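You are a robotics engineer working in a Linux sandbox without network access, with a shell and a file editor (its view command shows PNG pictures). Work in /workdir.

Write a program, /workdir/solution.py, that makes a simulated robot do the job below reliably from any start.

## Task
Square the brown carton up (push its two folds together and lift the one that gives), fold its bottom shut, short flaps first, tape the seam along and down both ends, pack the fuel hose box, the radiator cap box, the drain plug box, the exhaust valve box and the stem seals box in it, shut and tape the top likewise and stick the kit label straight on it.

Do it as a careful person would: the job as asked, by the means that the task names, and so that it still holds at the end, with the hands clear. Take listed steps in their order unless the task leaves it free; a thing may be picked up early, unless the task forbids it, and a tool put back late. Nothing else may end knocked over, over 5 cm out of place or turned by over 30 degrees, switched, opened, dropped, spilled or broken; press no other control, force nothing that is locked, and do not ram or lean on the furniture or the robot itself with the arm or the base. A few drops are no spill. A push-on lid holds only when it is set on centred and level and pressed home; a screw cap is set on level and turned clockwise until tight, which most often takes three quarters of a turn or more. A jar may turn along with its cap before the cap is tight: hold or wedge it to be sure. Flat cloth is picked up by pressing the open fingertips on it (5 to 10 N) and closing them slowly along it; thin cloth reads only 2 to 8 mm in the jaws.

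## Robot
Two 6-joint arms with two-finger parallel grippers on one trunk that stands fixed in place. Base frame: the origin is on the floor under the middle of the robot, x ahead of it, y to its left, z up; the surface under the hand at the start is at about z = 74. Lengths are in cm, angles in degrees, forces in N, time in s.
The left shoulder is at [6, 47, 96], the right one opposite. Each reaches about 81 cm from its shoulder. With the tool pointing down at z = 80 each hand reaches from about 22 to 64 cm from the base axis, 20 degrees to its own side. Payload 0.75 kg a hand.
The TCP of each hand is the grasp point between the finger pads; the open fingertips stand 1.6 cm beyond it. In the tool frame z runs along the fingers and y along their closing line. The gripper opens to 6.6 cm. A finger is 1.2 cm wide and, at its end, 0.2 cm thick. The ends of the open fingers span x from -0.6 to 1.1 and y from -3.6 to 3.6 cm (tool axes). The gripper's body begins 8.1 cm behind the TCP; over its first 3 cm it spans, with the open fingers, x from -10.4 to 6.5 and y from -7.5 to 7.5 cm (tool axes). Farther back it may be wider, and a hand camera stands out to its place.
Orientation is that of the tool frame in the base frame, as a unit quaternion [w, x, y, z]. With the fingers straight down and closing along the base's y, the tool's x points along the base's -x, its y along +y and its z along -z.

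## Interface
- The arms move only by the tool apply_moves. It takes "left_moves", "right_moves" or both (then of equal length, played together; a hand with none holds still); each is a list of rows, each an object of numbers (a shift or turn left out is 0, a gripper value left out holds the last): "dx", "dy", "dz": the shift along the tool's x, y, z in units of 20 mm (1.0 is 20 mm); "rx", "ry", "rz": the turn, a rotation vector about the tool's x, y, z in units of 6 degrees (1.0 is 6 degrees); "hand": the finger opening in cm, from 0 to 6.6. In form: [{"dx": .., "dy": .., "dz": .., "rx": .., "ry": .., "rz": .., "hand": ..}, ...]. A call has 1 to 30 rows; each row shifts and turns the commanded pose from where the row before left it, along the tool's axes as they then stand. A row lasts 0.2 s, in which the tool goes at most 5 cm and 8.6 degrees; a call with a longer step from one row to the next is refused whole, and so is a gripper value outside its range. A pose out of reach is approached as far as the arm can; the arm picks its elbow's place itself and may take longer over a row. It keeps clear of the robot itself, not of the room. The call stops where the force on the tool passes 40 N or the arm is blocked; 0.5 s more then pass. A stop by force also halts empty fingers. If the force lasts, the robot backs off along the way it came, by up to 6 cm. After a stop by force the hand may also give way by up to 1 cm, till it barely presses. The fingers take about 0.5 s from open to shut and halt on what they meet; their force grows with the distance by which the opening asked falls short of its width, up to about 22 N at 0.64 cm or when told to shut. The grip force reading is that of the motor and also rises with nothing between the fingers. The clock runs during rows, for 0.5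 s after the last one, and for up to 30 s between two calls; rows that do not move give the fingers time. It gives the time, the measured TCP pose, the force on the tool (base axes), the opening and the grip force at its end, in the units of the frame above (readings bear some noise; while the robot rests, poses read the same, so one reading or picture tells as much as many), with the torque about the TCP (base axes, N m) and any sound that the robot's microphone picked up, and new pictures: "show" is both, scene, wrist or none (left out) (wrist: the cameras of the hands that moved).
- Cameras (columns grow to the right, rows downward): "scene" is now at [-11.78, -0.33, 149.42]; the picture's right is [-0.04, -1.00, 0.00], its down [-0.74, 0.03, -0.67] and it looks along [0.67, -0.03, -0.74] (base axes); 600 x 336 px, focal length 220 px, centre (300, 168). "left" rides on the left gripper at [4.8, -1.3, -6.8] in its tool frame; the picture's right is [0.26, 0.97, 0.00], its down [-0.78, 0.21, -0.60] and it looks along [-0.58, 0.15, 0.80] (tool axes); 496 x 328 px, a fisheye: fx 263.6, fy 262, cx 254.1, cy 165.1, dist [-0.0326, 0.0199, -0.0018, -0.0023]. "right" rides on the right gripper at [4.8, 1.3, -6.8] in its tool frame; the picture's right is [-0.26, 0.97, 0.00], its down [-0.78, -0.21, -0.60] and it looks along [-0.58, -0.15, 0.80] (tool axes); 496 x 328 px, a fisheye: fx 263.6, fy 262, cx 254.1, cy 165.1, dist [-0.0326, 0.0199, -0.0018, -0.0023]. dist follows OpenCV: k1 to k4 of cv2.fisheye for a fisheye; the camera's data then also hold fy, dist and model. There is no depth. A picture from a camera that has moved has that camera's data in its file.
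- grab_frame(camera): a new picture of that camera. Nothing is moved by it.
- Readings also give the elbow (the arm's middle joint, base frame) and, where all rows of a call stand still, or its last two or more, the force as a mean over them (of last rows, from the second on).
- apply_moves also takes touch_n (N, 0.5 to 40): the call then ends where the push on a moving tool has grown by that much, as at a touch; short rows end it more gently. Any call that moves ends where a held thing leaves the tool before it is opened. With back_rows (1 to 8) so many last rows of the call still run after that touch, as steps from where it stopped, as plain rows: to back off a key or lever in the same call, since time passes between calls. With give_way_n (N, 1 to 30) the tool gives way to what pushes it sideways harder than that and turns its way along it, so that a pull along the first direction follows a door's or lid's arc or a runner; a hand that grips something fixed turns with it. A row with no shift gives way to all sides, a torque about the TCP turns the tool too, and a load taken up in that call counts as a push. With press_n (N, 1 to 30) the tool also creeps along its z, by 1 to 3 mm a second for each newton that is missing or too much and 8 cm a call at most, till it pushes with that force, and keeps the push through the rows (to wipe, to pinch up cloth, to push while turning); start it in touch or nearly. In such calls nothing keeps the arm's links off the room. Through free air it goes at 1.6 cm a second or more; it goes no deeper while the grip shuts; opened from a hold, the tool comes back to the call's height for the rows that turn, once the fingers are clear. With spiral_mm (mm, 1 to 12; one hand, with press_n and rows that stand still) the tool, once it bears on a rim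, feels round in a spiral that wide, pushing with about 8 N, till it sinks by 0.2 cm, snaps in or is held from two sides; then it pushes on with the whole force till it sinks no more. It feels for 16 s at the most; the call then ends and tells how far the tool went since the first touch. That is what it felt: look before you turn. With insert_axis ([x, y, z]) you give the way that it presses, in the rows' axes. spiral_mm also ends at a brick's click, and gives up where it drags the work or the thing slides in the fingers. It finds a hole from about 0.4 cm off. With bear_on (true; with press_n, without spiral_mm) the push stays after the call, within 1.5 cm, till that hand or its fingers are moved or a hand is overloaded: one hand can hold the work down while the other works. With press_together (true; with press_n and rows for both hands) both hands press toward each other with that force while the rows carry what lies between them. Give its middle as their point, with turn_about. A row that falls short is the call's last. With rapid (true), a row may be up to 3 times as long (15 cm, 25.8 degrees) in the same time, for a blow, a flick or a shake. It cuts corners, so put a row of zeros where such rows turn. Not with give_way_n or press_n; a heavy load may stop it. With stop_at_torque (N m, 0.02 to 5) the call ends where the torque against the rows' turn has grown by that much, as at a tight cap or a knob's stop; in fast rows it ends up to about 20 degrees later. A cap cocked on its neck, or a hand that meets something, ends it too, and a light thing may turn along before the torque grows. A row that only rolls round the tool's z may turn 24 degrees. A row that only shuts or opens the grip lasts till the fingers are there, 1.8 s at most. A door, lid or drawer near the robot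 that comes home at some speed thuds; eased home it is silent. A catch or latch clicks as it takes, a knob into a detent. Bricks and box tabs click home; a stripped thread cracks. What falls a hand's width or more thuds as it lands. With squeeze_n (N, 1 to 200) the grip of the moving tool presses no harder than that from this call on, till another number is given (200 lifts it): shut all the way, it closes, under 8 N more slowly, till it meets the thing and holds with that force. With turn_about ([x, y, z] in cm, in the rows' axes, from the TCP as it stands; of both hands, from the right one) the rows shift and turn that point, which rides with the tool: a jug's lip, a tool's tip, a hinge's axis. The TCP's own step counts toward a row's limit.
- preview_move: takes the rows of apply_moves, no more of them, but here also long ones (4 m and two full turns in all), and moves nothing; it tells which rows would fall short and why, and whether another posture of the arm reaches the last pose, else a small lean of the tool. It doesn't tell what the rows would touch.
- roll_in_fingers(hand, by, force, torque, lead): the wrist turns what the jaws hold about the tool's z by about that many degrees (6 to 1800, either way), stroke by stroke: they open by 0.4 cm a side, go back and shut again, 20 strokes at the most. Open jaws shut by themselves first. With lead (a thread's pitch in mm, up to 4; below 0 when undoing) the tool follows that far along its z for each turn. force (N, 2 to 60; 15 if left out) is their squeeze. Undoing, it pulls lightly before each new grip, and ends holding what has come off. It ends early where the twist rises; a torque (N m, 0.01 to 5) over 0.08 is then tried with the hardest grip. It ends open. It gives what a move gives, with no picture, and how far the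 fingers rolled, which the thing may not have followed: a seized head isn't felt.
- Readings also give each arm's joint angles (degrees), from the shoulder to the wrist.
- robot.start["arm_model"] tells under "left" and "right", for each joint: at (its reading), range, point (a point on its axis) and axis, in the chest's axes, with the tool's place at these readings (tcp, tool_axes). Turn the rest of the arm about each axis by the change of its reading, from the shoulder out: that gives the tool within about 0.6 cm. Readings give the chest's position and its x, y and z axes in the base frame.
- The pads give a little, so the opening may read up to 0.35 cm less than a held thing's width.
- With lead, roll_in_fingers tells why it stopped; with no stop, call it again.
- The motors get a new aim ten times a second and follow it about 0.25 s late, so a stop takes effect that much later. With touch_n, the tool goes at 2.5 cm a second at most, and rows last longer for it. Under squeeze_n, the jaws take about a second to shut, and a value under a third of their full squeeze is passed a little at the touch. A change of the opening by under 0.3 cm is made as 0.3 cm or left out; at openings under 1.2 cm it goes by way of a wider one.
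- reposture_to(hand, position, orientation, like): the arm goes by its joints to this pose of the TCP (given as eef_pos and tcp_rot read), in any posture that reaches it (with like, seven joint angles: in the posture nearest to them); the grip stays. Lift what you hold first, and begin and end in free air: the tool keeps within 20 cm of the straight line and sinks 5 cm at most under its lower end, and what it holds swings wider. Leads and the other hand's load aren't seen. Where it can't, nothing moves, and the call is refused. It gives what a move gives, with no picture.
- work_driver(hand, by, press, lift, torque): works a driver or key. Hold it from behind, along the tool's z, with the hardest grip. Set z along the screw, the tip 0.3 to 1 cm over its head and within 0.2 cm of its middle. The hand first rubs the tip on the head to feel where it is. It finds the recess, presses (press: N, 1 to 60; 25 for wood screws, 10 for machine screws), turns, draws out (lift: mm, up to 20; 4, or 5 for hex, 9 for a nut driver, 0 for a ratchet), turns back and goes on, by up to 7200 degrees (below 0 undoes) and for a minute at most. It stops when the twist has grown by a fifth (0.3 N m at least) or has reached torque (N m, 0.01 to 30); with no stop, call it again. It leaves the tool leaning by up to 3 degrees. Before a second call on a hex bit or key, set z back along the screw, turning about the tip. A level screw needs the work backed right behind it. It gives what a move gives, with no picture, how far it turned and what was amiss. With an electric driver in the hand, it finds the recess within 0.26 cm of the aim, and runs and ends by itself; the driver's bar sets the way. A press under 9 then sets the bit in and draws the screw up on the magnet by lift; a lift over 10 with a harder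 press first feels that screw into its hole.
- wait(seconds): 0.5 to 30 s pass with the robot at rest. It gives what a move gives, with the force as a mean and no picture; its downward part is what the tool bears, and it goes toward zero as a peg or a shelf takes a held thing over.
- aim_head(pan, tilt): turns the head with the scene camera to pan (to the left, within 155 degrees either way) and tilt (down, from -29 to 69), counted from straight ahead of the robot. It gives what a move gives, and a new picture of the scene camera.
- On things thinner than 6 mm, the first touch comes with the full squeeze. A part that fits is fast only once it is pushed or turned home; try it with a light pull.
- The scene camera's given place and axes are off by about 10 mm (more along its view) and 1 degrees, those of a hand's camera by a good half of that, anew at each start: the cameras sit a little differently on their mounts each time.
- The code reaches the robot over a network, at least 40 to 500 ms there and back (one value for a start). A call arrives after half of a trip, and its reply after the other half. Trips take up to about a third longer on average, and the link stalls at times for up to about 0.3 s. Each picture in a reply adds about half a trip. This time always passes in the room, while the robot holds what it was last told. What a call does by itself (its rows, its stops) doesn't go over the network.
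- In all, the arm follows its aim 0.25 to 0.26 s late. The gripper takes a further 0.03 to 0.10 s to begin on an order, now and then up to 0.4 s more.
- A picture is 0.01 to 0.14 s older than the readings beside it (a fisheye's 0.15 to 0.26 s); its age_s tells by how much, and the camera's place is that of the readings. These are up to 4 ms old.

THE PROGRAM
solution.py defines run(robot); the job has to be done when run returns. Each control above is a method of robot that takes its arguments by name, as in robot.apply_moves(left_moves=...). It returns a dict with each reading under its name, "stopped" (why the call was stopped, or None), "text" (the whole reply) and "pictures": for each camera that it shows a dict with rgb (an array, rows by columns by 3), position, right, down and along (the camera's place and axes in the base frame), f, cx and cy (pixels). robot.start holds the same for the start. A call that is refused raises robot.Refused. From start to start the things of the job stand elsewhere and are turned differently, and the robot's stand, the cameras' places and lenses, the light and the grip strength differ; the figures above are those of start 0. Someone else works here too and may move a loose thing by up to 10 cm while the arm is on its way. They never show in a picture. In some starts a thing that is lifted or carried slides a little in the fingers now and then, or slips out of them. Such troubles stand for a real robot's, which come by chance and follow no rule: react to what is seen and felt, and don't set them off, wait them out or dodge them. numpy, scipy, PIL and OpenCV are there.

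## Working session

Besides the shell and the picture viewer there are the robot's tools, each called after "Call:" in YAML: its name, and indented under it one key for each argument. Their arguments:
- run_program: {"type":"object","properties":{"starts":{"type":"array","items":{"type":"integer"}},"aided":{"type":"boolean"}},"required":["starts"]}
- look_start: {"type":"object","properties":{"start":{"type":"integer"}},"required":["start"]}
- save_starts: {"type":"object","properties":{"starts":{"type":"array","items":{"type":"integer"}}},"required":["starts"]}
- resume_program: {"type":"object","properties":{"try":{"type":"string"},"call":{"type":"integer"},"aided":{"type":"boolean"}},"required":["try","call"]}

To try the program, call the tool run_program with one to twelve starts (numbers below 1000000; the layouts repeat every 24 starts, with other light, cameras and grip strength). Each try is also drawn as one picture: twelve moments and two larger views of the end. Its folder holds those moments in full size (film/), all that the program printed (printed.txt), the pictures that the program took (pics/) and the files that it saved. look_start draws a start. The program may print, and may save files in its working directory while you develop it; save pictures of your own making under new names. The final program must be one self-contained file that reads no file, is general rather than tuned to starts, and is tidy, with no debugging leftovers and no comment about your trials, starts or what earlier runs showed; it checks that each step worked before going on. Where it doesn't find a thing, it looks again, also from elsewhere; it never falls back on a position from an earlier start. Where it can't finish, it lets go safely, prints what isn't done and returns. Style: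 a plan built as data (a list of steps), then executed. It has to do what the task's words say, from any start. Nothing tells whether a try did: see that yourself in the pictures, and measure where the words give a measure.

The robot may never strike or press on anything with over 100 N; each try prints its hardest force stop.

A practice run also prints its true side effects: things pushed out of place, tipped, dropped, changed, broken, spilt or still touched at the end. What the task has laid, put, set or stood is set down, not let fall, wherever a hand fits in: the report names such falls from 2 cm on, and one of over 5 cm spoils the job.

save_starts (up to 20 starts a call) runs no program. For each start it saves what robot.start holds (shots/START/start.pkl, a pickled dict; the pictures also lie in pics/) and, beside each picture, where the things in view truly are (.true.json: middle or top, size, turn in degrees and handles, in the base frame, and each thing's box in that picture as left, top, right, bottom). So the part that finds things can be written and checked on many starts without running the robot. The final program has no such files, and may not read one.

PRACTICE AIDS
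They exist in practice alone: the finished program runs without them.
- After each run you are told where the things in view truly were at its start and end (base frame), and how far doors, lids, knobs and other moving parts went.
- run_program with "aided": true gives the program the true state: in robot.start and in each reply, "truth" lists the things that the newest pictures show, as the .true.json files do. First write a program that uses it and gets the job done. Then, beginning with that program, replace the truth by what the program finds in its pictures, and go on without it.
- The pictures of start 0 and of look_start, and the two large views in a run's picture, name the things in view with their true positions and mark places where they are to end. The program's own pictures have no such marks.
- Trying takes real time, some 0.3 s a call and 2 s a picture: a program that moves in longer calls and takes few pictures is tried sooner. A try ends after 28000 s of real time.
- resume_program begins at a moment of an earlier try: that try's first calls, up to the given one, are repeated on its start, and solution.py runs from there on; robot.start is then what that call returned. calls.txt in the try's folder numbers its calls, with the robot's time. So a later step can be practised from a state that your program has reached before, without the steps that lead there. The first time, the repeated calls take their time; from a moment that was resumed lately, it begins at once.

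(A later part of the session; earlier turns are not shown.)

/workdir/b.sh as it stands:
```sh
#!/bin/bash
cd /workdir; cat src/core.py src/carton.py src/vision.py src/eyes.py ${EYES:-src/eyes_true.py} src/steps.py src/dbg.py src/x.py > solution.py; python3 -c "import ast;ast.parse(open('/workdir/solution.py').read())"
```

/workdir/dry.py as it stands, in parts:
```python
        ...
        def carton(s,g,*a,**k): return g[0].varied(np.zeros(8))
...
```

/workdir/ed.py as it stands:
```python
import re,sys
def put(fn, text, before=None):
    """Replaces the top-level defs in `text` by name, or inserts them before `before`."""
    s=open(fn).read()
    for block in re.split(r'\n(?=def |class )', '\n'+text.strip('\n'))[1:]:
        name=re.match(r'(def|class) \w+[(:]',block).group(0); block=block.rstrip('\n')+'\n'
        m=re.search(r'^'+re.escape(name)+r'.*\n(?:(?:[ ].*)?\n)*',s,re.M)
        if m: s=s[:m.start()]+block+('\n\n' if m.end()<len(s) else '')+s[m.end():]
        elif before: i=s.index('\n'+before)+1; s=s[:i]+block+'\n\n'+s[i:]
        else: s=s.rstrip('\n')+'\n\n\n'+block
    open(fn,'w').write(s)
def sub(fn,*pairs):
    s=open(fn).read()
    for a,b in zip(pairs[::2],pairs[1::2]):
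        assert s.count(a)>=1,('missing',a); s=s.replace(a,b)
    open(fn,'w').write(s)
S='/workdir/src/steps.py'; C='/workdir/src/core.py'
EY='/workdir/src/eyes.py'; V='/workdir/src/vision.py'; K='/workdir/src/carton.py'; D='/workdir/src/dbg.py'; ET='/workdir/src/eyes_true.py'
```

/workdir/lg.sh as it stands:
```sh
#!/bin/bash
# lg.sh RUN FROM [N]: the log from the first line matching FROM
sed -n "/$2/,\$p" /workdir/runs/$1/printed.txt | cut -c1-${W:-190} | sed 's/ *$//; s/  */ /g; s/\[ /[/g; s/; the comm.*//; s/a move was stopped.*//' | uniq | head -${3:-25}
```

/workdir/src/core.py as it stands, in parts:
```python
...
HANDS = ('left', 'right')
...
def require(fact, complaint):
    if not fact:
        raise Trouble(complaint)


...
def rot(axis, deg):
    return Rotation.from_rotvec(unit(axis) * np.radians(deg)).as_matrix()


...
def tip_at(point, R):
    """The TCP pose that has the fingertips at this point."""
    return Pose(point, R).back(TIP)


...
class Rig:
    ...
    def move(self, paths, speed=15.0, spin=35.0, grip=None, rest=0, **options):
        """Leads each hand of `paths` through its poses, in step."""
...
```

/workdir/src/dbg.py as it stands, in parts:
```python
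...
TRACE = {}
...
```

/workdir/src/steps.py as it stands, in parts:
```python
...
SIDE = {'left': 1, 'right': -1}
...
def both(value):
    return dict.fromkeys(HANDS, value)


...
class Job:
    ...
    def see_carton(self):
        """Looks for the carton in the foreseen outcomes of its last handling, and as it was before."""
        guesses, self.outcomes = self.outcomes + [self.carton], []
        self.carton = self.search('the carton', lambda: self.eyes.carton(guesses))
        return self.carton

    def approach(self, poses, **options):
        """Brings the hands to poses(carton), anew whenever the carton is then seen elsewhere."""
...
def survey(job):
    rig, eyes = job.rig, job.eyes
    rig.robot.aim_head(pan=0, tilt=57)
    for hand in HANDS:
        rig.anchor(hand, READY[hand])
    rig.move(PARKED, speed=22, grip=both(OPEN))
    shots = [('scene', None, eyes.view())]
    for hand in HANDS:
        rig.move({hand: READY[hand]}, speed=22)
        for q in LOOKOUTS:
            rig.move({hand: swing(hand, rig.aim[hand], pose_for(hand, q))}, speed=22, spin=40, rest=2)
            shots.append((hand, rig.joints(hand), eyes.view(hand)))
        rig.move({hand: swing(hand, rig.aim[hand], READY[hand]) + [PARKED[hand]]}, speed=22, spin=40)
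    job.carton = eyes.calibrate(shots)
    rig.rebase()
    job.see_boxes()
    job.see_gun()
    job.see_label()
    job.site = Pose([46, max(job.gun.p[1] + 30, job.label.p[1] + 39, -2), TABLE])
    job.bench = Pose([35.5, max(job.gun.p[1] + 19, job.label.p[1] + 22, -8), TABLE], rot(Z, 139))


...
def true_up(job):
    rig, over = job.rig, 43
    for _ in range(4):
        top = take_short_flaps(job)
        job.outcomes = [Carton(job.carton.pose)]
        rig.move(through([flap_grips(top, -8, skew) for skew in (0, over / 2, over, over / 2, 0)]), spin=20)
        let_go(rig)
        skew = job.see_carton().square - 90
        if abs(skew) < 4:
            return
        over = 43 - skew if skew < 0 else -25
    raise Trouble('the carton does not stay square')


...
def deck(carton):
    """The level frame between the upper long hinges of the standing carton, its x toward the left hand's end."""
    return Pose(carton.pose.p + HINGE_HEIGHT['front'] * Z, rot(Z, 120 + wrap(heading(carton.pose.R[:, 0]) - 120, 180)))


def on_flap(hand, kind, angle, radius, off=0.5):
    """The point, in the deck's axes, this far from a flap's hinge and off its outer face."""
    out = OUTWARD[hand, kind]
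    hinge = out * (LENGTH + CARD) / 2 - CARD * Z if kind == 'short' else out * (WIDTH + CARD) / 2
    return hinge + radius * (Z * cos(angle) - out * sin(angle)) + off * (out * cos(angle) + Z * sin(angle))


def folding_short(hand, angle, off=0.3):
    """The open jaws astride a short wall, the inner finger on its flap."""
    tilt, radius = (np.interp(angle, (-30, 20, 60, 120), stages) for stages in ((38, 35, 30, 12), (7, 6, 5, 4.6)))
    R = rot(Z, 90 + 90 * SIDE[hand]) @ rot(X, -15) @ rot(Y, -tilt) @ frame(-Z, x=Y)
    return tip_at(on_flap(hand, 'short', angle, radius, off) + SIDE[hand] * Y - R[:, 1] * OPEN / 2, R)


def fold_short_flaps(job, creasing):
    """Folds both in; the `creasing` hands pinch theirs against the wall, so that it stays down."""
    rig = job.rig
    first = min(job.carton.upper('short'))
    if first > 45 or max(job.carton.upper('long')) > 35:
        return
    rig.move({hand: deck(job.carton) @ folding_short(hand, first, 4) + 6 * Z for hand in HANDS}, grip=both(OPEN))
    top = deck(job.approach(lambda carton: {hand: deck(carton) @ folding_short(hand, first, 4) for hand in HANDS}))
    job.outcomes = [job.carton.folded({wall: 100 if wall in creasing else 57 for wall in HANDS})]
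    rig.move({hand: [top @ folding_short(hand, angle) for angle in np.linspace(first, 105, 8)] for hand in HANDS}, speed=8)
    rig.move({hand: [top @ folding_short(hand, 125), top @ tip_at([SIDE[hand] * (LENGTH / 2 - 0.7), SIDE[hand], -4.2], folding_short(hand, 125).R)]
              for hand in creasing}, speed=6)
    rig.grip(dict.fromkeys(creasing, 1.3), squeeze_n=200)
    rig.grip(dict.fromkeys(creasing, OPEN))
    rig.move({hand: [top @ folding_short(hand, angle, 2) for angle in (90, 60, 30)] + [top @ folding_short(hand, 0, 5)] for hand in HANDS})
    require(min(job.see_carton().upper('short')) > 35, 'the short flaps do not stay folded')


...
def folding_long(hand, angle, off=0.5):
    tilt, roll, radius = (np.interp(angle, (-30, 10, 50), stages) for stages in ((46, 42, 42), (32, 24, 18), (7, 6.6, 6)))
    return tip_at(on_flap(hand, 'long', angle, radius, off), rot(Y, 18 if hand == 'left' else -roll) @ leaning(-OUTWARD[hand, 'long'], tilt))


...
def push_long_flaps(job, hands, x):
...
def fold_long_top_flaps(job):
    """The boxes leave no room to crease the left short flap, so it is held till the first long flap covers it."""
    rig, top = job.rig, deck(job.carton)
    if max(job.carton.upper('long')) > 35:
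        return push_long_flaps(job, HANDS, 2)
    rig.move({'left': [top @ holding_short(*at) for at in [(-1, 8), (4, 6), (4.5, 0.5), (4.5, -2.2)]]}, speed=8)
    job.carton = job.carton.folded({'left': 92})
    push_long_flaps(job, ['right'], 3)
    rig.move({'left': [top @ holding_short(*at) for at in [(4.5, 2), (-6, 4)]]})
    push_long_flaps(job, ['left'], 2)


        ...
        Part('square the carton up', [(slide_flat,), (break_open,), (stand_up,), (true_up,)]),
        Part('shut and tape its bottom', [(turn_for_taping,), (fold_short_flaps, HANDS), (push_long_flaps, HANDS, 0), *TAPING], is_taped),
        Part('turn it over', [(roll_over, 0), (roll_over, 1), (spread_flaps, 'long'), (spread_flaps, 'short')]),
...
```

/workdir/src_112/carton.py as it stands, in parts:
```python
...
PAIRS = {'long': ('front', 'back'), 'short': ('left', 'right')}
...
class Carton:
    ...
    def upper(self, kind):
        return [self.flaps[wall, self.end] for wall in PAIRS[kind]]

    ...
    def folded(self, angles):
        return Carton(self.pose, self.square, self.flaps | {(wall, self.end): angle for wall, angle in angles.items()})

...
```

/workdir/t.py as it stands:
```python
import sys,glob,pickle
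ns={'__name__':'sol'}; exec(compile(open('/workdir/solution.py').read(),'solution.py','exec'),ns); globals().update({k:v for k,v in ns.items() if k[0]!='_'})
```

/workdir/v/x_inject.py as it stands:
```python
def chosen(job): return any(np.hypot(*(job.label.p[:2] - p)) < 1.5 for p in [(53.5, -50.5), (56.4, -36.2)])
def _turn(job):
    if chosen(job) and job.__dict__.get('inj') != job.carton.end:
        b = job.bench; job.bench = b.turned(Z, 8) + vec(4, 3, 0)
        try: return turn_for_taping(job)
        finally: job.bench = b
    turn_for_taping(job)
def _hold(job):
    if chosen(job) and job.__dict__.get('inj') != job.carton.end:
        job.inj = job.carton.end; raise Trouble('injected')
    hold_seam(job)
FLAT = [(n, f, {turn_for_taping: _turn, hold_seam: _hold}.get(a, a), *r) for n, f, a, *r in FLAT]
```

```bash
cd /workdir && cp -r src src_116 && python3 - <<'E'
from ed import *
put(S,'''
def breaking_short(hand, angle, off):
    """The half open jaws astride a short flap, the outer pad on it."""
    R = folding_short(hand, 20).R
    return tip_at(on_flap(hand, 'short', angle, 6.5, off) + 2.25 * R[:, 1], R)

def break_short_creases(job):
    """Bends both short flaps in with the pads, whose friction keeps the open carton from folding up sideways."""
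    rig = job.rig
    first = min(job.carton.upper('short'))
    if first > 35 or max(job.carton.upper('long')) > 35:
        return
    top = deck(job.approach(lambda carton: {hand: deck(carton) @ breaking_short(hand, first, 1.8) + 5 * Z for hand in HANDS}, grip=both(4.5)))
    job.outcomes = [job.carton.folded(both(54))]
    rig.move({hand: [top @ breaking_short(hand, first, 1.8)] + [top @ breaking_short(hand, angle, 0) for angle in np.linspace(first, 100, 8)]
              for hand in HANDS}, speed=8)
    rig.move({hand: [top @ breaking_short(hand, angle, off) for angle, off in [(70, 1), (40, 3)]] for hand in HANDS})
    require(min(job.see_carton().upper('short')) > 35, 'the short flaps do not bend')
''','def fold_short_flaps')
sub(S,'''    if first > 45 or max(job.carton.upper('long')) > 35:
        return
    rig.move({hand: deck(job.carton) @ folding_short(hand, first, 4) + 6 * Z''','''    if stay_folded(job.carton, creasing) or max(job.carton.upper('long')) > 35:
        return
    rig.move({hand: deck(job.carton) @ folding_short(hand, first, 4) + 6 * Z''',
'''    require(min(job.see_carton().upper('short')) > 35, 'the short flaps do not stay folded')''','''    require(stay_folded(job.see_carton(), creasing), 'the short flaps do not stay folded')''',
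"(turn_for_taping,), (fold_short_flaps, HANDS)","(turn_for_taping,), (break_short_creases,), (fold_short_flaps, HANDS)")
put(S,'''
def stay_folded(carton, creased):
    return all(angle > (70 if wall in creased else 35) for wall, angle in zip(PAIRS['short'], carton.upper('short')))
''','def fold_short_flaps')
E
grep -h -B1 -E "^@.* (3|10) fold_short" runs/1[01]*/printed.txt | grep " T:" | sed 's/.*yaw/yaw/' | cut -c1-150
cat > src/x.py <<'E'
UNTIL = '3 hold'; JUMP = '3 break'; TRACE = {'break_short_creases': 1}; TRIES = 1
def withdraw(job): raise KeyError
E
cat dry.py | head -60
```

```text
yaw 141 tilt 0 sq 88 B[r90] T[f-26 r86 b-27 l54] 
yaw 142 tilt 180 sq 88 B[r108 l108] T[] 
yaw 144 tilt 180 sq 88 B[r112 l111] T[] 
yaw 141 tilt 0 sq 88 B[r90 l90] T[f-28 r96 b-28 l58] 
yaw 142 tilt 180 sq 88 B[r109 l109] T[] 
yaw 145 tilt 180 sq 89 B[r95 l98] T[] 
yaw 142 tilt 180 sq 88 B[r108 l108] T[] 
yaw 142 tilt 0 sq 89 B[r90 l90] T[f-25 r94 b-26 l52] 
yaw 143 tilt 180 sq 88 B[r111 l112] T[] 
yaw 139 tilt 0 sq 88 B[r90 l90] T[f-25 r96 b-27 l54] 
yaw 143 tilt 180 sq 88 B[r101 l101] T[] 
yaw 145 tilt 180 sq 88 B[r106 l106] T[] 
yaw 142 tilt 0 sq 88 B[r90] T[f-28 r89 b-28 l57] 
yaw 138 tilt 180 sq 88 B[r108 l108] T[] 
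yaw 137 tilt 0 sq 88 B[r90 l90] T[f-26 r95 b-26 l53] 
yaw 138 tilt 180 sq 88 B[r104 l103] T[] 
yaw 136 tilt 0 sq 88 B[r90 l90] T[f-26 r87 b-28 l51] 
yaw 137 tilt 0 sq 88 B[r90 l90] T[f-25 r95 b-27 l53] 
yaw 137 tilt 180 sq 88 B[r102 l101] T[] 
yaw 138 tilt 180 sq 89 B[r98 l95] T[] 
yaw 137 tilt 0 sq 89 B[r90 l90] T[f-23 r86 b-24 l50] EYE [-0.9  0.6  1.2  0.4  0.5  6.9  0.8  2.2  9.6] 145.41
yaw 139 tilt 180 sq 88 B[r110 l110] T[] 
yaw 140 tilt 180 sq 88 B[r108 l107] T[] 
yaw 136 tilt 0 sq 88 B[r90 l90] T[f-25 r97 b-27 l53] 
yaw 140 tilt 180 sq 88 B[r96 l97] T[] 
yaw 137 tilt 0 sq 88 B[r90 l90] T[f-25 r94 b-26 l55] 
yaw 140 tilt 180 sq 88 B[r110 l109] T[] 
yaw 138 tilt 0 sq 88 B[r90 l90] T[f-24 r96 b-27 l52] 
yaw 142 tilt 180 sq 87 B[f-2 r61 b-4 l64] T[] EYE [ 0.2 -0.   0.   0.1 -0.2  0.4 37.  -0.2 -0.4] 115.27
yaw 139 tilt 180 sq 88 B[r86 l86] T[] 
yaw 139 tilt 0 sq 90 B[r90 l90] T[r87 b-28 l51] 
#!/usr/bin/env python3
# dry.py RUN CALL: kinematic dry run of solution.py from a mark; the eyes return what is expected
from t import *
import t,io,contextlib
ns=t.ns; picklable()
def dry(run,call=None):
    E=list(states(run+'/state3.pkl')); e=[e for e in E if e[1]==call][-1] if call else E[0]
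    job=pickle.loads(e[4]); job.bench.R=rot(Z,float(os.environ.get("H",139))); rig=job.rig; job.outcomes=[]
    class Fake:
        Refused=ValueError
        def __init__(s): s.P=dict(rig.sent); s.q={h:joints_for(h,s.P[h]) for h in HANDS}; s.w={h:2.0 for h in HANDS}; s.room=(99,); s.start=s.r(); s.t=0
        def r(s):
            d={'clock':0,'stopped':None,'text':'heard: '+'rip, '*12}
            for h in HANDS:
                q=joints_for(h,s.P[h],s.q[h]); s.q[h]=s.q[h] if q is None else q
                P=(pose_for(h,s.q[h]+rig.zero[h])@pose_for(h,s.q[h]).inv()).inv()@rig.aim[h]; x,y,z,w=Rotation.from_matrix(P.R).as_quat()
                d.update({h+'_eef_pos':P.p,h+'_tcp_rot':[w,x,y,z],h+'_joint angles':np.insert(s.q[h],2,0),h+'_force':[0,0,0],h+'_torque':[0,0,0],h+'_gripper_width':s.w[h]})
            return d
        def apply_moves(s,**k):
            at=[f'{l.name}:{l.lineno}' for l in traceback.extract_stack() if l.filename=='solution.py' and l.name not in('call','move','_traced','_traced2','grip','approach','press','roll')][-1]
            s.t+=0.8+0.2*len(k.get('left_moves') or k['right_moves'])
            for h in HANDS:
                for r in k.get(h+'_moves',[]):
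                    s.P[h]=s.P[h]@Pose(2*vec(r['dx'],r['dy'],r['dz']),turn_matrix(6*vec(r['rx'],r['ry'],r['rz']))); q=joints_for(h,s.P[h],s.q[h]); s.q[h]=s.q[h] if q is None else q
                    s.room=min(s.room,(round(joint_room(s.q[h])),h,at,s.q[h].round().tolist()))
            return s.r()
        def reposture_to(s,hand,position,orientation,like):
            w,x,y,z=orientation; s.P[hand]=Pose(position,Rotation.from_quat([x,y,z,w]).as_matrix()); s.q[hand]=np.delete(like,2); return s.r()
        def __getattr__(s,n): return lambda **k: s.r()
    f=Fake(); rig.robot=Spy(f); rig.robot.job=job; job.taken_at=None; job.bare=set(TAPE_RUNS); job.bench.p[:2]=float(os.environ.get('BX',35.5)),float(os.environ.get('BY',-8)); ns['require']=lambda *a:0; ns['holds_gun']=ns['holds_card']=lambda *a:True; real=job.eyes
    class Blind:
        head=vec(-12,0,149); slid_carton=held_gun=near_gun=near_label=held_label=laid_label=lambda s,g,*a: g
        on_table=staticmethod(real.on_table)
        def carton(s,g,*a,**k): return g[0].varied(np.zeros(8))
        def box(s,n,g,*a): f.w['left']=BOXES[n][1]; s.n=n; return g
        def boxes(s,n):
            if traceback.extract_stack()[-6].name=='draw_near': job.boxes[s.n]=Pose([50,20,job.boxes[s.n].p[2]])
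            return job.boxes
        def gun(s): return job.gun
        def label(s): return job.label
        def __getattr__(s,n): return lambda *a,**k: True
    spot=ns['free_spot']
    def fs(job,name,*a): job.boxes[name]=spot(job,name,*a); return job.boxes[name]
    ns['free_spot']=fs; job.eyes=Blind(); job.boxes={n:job.boxes.get(n) or Pose([40,50,76]) for n in (job.boxes if call else BOXES)}; step=e[2]; todo=[]
    while step<len(FLAT) and not FLAT[step][0].startswith(UNTIL): todo.append(FLAT[step][:1]+FLAT[step][2:]); step+=1
    try:
      for name,action,*args in todo:
        f.room=(99,)
        with contextlib.redirect_stdout(io.StringIO()): action(job,*args)
        if f.room[0]<5: print(name,*f.room)
      print('dry ok',run[-10:],round(f.t))
    except Trouble as x:
        print('DRY FAIL',run[-10:],name,x,[f'{l.name}:{l.lineno} {l.line[:70]}' for l in traceback.extract_tb(x.__traceback__) if l.filename=='solution.py' and l.name not in('move','_command','_traced','_traced2','in_step','swing')])
    ns['free_spot']=spot
for run in sorted(glob.glob(f'/workdir/runs/{sys.argv[1]}'+('' if 'start' in sys.argv[1] else '*'))): dry(run,*map(int,sys.argv[2:]))
```

```bash
cd /workdir && ./b.sh && ./dry.py 112
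```

```text
dry ok 112_start0 262
dry ok 112_start1 237
dry ok 112_start3 231
dry ok 112_start4 240
dry ok 112_start5 212
dry ok 112_start6 240
```

Call:
resume_program:
  try: "115_start8"
  call: 163
  aided: true

```text
start 8: the program ran to its end; ended at 378 s after 39 calls; force stops 0; side effects: kit carton back bottom is still touched; kit carton front bottom is still touched; picture: runs/117_start8/film.png
truly, at the start (base frame, cm): fuel hose box middle [54.7, 47.5, 76.0], turned -164.0 degrees; brown carton inside top [43.4, 1.0, 82.8], turned -89.0 degrees; radiator cap box middle [38.3, 34.2, 76.0], turned 63.0 degrees; drain plug box middle [39.3, 20.2, 75.3], turned -126.0 degrees; exhaust valve box middle [64.4, 30.7, 75.4], turned 114.0 degrees; stem seals box middle [68.0, 14.7, 75.1], turned -94.0 degrees; kit label middle [59.8, -43.7, 81.5], turned -95.0 degrees; brown carton back bottom flap middle [38.8, -16.0, 75.2], turned to 0.0 degrees (shut 90.0, open 0.0); brown carton front bottom flap middle [38.5, 0.9, 74.2], turned to 0.0 degrees (shut 90.0, open 0.0); brown carton left bottom flap middle [38.8, 4.5, 74.9], turned to 0.0 degrees (shut 90.0, open 0.0); brown carton back wall middle [48.2, -15.9, 75.2], turned to 178.0 degrees (shut 90.0, open 0.0); brown carton left wall middle [47.8, 4.6, 74.9], turned to 2.0 degrees (shut 90.0, open 0.0); brown carton left top flap middle [56.8, 4.8, 74.9], turned to 0.0 degrees (shut 90.0, open 0.0); brown carton back top flap middle [57.6, -15.7, 75.2], turned to 0.0 degrees (shut 90.0, open 0.0); brown carton front top flap middle [57.3, 1.3, 74.2], turned to 0.0 degrees (shut 90.0, open 0.0)
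truly, at the end (base frame, cm): brown carton middle [33.4, -14.3, 87.6], turned -28.0 degrees; fuel hose box middle [54.7, 47.5, 76.0], turned -164.0 degrees; brown carton inside top [37.6, -6.7, 92.1], turned -28.0 degrees; radiator cap box middle [39.9, 58.8, 76.0], turned 91.0 degrees; drain plug box middle [51.7, 60.6, 75.3], turned 0.0 degrees; exhaust valve box middle [35.9, 44.7, 75.4], turned 90.0 degrees; stem seals box middle [44.1, 38.7, 75.1], turned -89.0 degrees; kit label middle [59.8, -43.7, 81.5], turned -95.0 degrees; brown carton front bottom flap middle [35.5, -10.5, 92.7], turned to 90.3 degrees (shut 90.0, open 0.0); brown carton back bottom flap middle [40.1, -3.1, 92.7], turned to 90.3 degrees (shut 90.0, open 0.0); brown carton left bottom flap middle [30.8, -3.2, 92.3], turned to 90.0 degrees (shut 90.0, open 0.0); brown carton right bottom flap middle [44.8, -10.5, 92.3], turned to 90.0 degrees (shut 90.0, open 0.0); brown carton back wall middle [42.1, 0.7, 87.6], turned to 91.8 degrees (shut 90.0, open 0.0); brown carton left wall middle [27.1, -1.0, 87.6], turned to 88.2 degrees (shut 90.0, open 0.0); brown carton right wall middle [48.5, -12.6, 87.6], turned to 88.2 degrees (shut 90.0, open 0.0); brown carton front top flap middle [33.5, -14.2, 78.3], turned to 2.1 degrees (shut 90.0, open 0.0)
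truly, parts that move: brown carton back bottom flap turns from 90 (shut) to 0 (open) degrees: 0 at the start, -7.6 to 90.3 on the way, 90.3 at the end; brown carton front bottom flap turns from 90 (shut) to 0 (open) degrees: 0 at the start, -7.9 to 90.3 on the way, 90.3 at the end; brown carton left bottom flap turns from 90 (shut) to 0 (open) degrees: 0 at the start, -1.1 to 162.3 on the way, 90 at the end; brown carton back wall turns from 90 (shut) to 0 (open) degrees: 178 at the start, 90.3 to 178 on the way, 91.8 at the end; brown carton left wall turns from 90 (shut) to 0 (open) degrees: 2 at the start, 2 to 89.7 on the way, 88.2 at the end; brown carton left top flap turns from 90 (shut) to 0 (open) degrees: 0 at the start, -0.2 to 0 on the way, -0.2 at the end; brown carton back top flap turns from 90 (shut) to 0 (open) degrees: 0 at the start, 0 to 0 on the way, 0 at the end; brown carton front top flap turns from 90 (shut) to 0 (open) degrees: 0 at the start, 0 to 2.1 on the way, 2.1 at the end
```

```bash
cd /workdir && ./lg.sh 117_start8 "resumed" 40
```

```text
resumed 0.14099999999999102 (163, 7) ../115_start8/state3.pkl
#165 l[-0.2 0.1 0.2] r[0.1 -0.1 0.1] p [36.1 -7.5 87.6] yaw 141 tilt 180 sq 86 B[] T[]
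 T: p [36.1 -7.5 87.6] yaw 141 tilt 180 sq 86 B[] T[]
#168 l[-0.3 0.3 0.3] r[0.2 -0.1 0.2] p [36.1 -7.5 87.6] yaw 141 tilt 180 sq 86 B[] T[]
#170 l[-0.3 0.3 0.2] r[0.3 -0.2 -0.3] p [36.1 -7.5 87.6] yaw 141 tilt 180 sq 86 B[] T[]
#172 l[-0.6 0.1 0.2] r[0.5 -0.5 -0.2] p [36.1 -7.7 87.7] yaw 141 tilt 180 sq 84 B[r8 l9] T[]
#174 l[-0.7 0.1 0.3] r[0.7 -0.7 0.1] p [36.3 -7.4 87.6] yaw 143 tilt 180 sq 82 B[r19 l22] T[]
#176 l[-0.8 0.1 0.6] r[0.8 -0.8 0.3] p [36.3 -7.4 87.6] yaw 143 tilt 180 sq 82 B[f-3 r32 b-2 l35] T[]
#178 l[-0.9 0. 0.9] r[0.8 -0.7 0.7] p [36.3 -7.5 87.6] yaw 143 tilt 180 sq 82 B[f-5 r47 b-5 l47] T[]
#180 l[-0.6 -0. 1.2] r[0.8 -0.7 1.1] p [36.4 -7.4 87.6] yaw 143 tilt 180 sq 84 B[f-8 r60 b-8 l61] T[]
#182 l[-0.2 0.1 1. ] r[0.6 -0.4 1. ] p [36.5 -7.2 87.6] yaw 143 tilt 180 sq 87 B[f-2 r79 b-2 l79] T[]
#184 l[-0. 0.1 0.8] r[0.2 -0. 0.7] p [36.3 -7.3 87.6] yaw 142 tilt 180 sq 88 B[f-5 r99 l96] T[]
#186 l[-0.4 0.2 0.2] r[0.1 -0.2 -0.1] p [36.3 -7.5 87.6] yaw 142 tilt 180 sq 87 B[r65 l60] T[]
#188 l[-0.2 0.1 0.1] r[-0.1 -0.2 -0.1] p [36.4 -7.6 87.6] yaw 142 tilt 180 sq 87 B[r49 l48] T[]
 T: p [36.4 -7.6 87.6] yaw 142 tilt 180 sq 87 B[r49 l48] T[]
@189 t352 3 break_short_creases
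 T: p [36.4 -7.6 87.6] yaw 142 tilt 180 sq 87 B[r49 l48] T[]
 T: p [36.5 -7.6 87.6] yaw 143 tilt 180 sq 88 B[r102 l102] T[]
@198 t368 3 fold_short_flaps
 T: p [37.8 -6.8 87.6] yaw 152 tilt 180 sq 88 B[f90 r90 b90 l90] T[f2]
@202 t378 3 push_long_flaps
DONE
END call 202
```

```bash
cd /workdir && for f in runs/1[01]*/printed.txt; do grep -h -B1 -E "^@.* (3 fold_short|3 push_long|3 hold_seam)" $f | grep " T:" | sed 's/.*T: p//; s/tilt.*//' | head -3 | tr '\n' ' '; echo; done | grep yaw | cut -c1-150
```

```text
 [35.4 -4.8 87.6] yaw 142   [35.4 -4.9 87.6] yaw 147   [35.2 -5.2 87.6] yaw 147  
 [35.7 -4.9 87.6] yaw 144   [35.8 -5.  87.6] yaw 149   [35.5 -5.4 87.6] yaw 149  
 [36.4 -5.1 87.6] yaw 142   [36.9 -5.2 87.6] yaw 147   [36.5 -5.8 87.6] yaw 148  
 [36.1 -4.1 87.6] yaw 145   [36.1 -4.4 87.6] yaw 149   [35.8 -5.1 87.6] yaw 149  
 [36.1 -5.1 87.6] yaw 142   [35.3 -5.9 87.6] yaw 150   [35.1 -6.4 87.6] yaw 150  
 [34.9 -5.  87.6] yaw 143   [35.  -5.1 87.6] yaw 147   [34.8 -5.5 87.6] yaw 147  
 [36.1 -4.8 87.6] yaw 143   [36.4 -4.8 87.6] yaw 148   [36.1 -5.6 87.6] yaw 148  
 [36.5 -4.2 87.6] yaw 145   [36.7 -4.2 87.6] yaw 150   [36.5 -4.7 87.6] yaw 150  
 [35.8 -8.3 87.6] yaw 138   [35.9 -8.4 87.6] yaw 143   [35.8 -8.8 87.6] yaw 143  
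 [36.1 -8.5 87.6] yaw 138   [35.8 -9.2 87.6] yaw 142   [35.6 -9.5 87.6] yaw 142  
 [34.6 -7.5 87.6] yaw 137   [34.7 -7.8 87.6] yaw 142   [34.5 -8.  87.6] yaw 142  
 [36.1 -8.4 87.6] yaw 138   [36.3 -8.4 87.6] yaw 142   [36.2 -8.5 87.6] yaw 142  
 [35.3 -8.7 87.6] yaw 139   [35.  -9.4 87.6] yaw 143   [34.9 -9.7 87.6] yaw 143  
 [35.7 -7.8 87.6] yaw 140   [36.  -7.9 87.6] yaw 145   [35.8 -8.3 87.6] yaw 145  
 [35.7 -6.8 87.6] yaw 140   [36.  -6.8 87.6] yaw 144   [35.8 -7.2 87.6] yaw 144  
 [35.5 -7.4 87.6] yaw 140   [35.  -7.6 87.6] yaw 144   [34.8 -8.  87.6] yaw 144  
 [36.2 -7.3 87.6] yaw 142  
 [34.7 -7.8 87.6] yaw 139   [34.7 -7.5 87.6] yaw 144   [34.5 -7.7 87.6] yaw 144  
 [36.5 -7.6 87.6] yaw 143   [37.8 -6.8 87.6] yaw 152  
```

```bash
cd /workdir && python3 - <<'E'
from ed import *
sub(S,"return tip_at(on_flap(hand, 'long', angle, radius, off), rot(Y, 18","return tip_at(on_flap(hand, 'long', angle, radius, off) - 0.4 * SIDE[hand] * X,\n                  rot(Y, 18",
"push_long_flaps(job, HANDS, 2)","push_long_flaps(job, HANDS, 2.5)","['right'], 3)","['right'], 2.5)","['left'], 2)","['left'], 2.5)","rot(Z, 139)","rot(Z, 140)",
"rig, over = job.rig, 43","rig, over = job.rig, 47","over = 43 - skew","over = 47 - skew")
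E
cp v/x_inject.py src/x.py; ./b.sh && ./dry.py 112
```

```text
dry ok 112_start0 1050
dry ok 112_start1 1028
dry ok 112_start3 1018
dry ok 112_start4 1037
dry ok 112_start5 1014
dry ok 112_start6 1039
```

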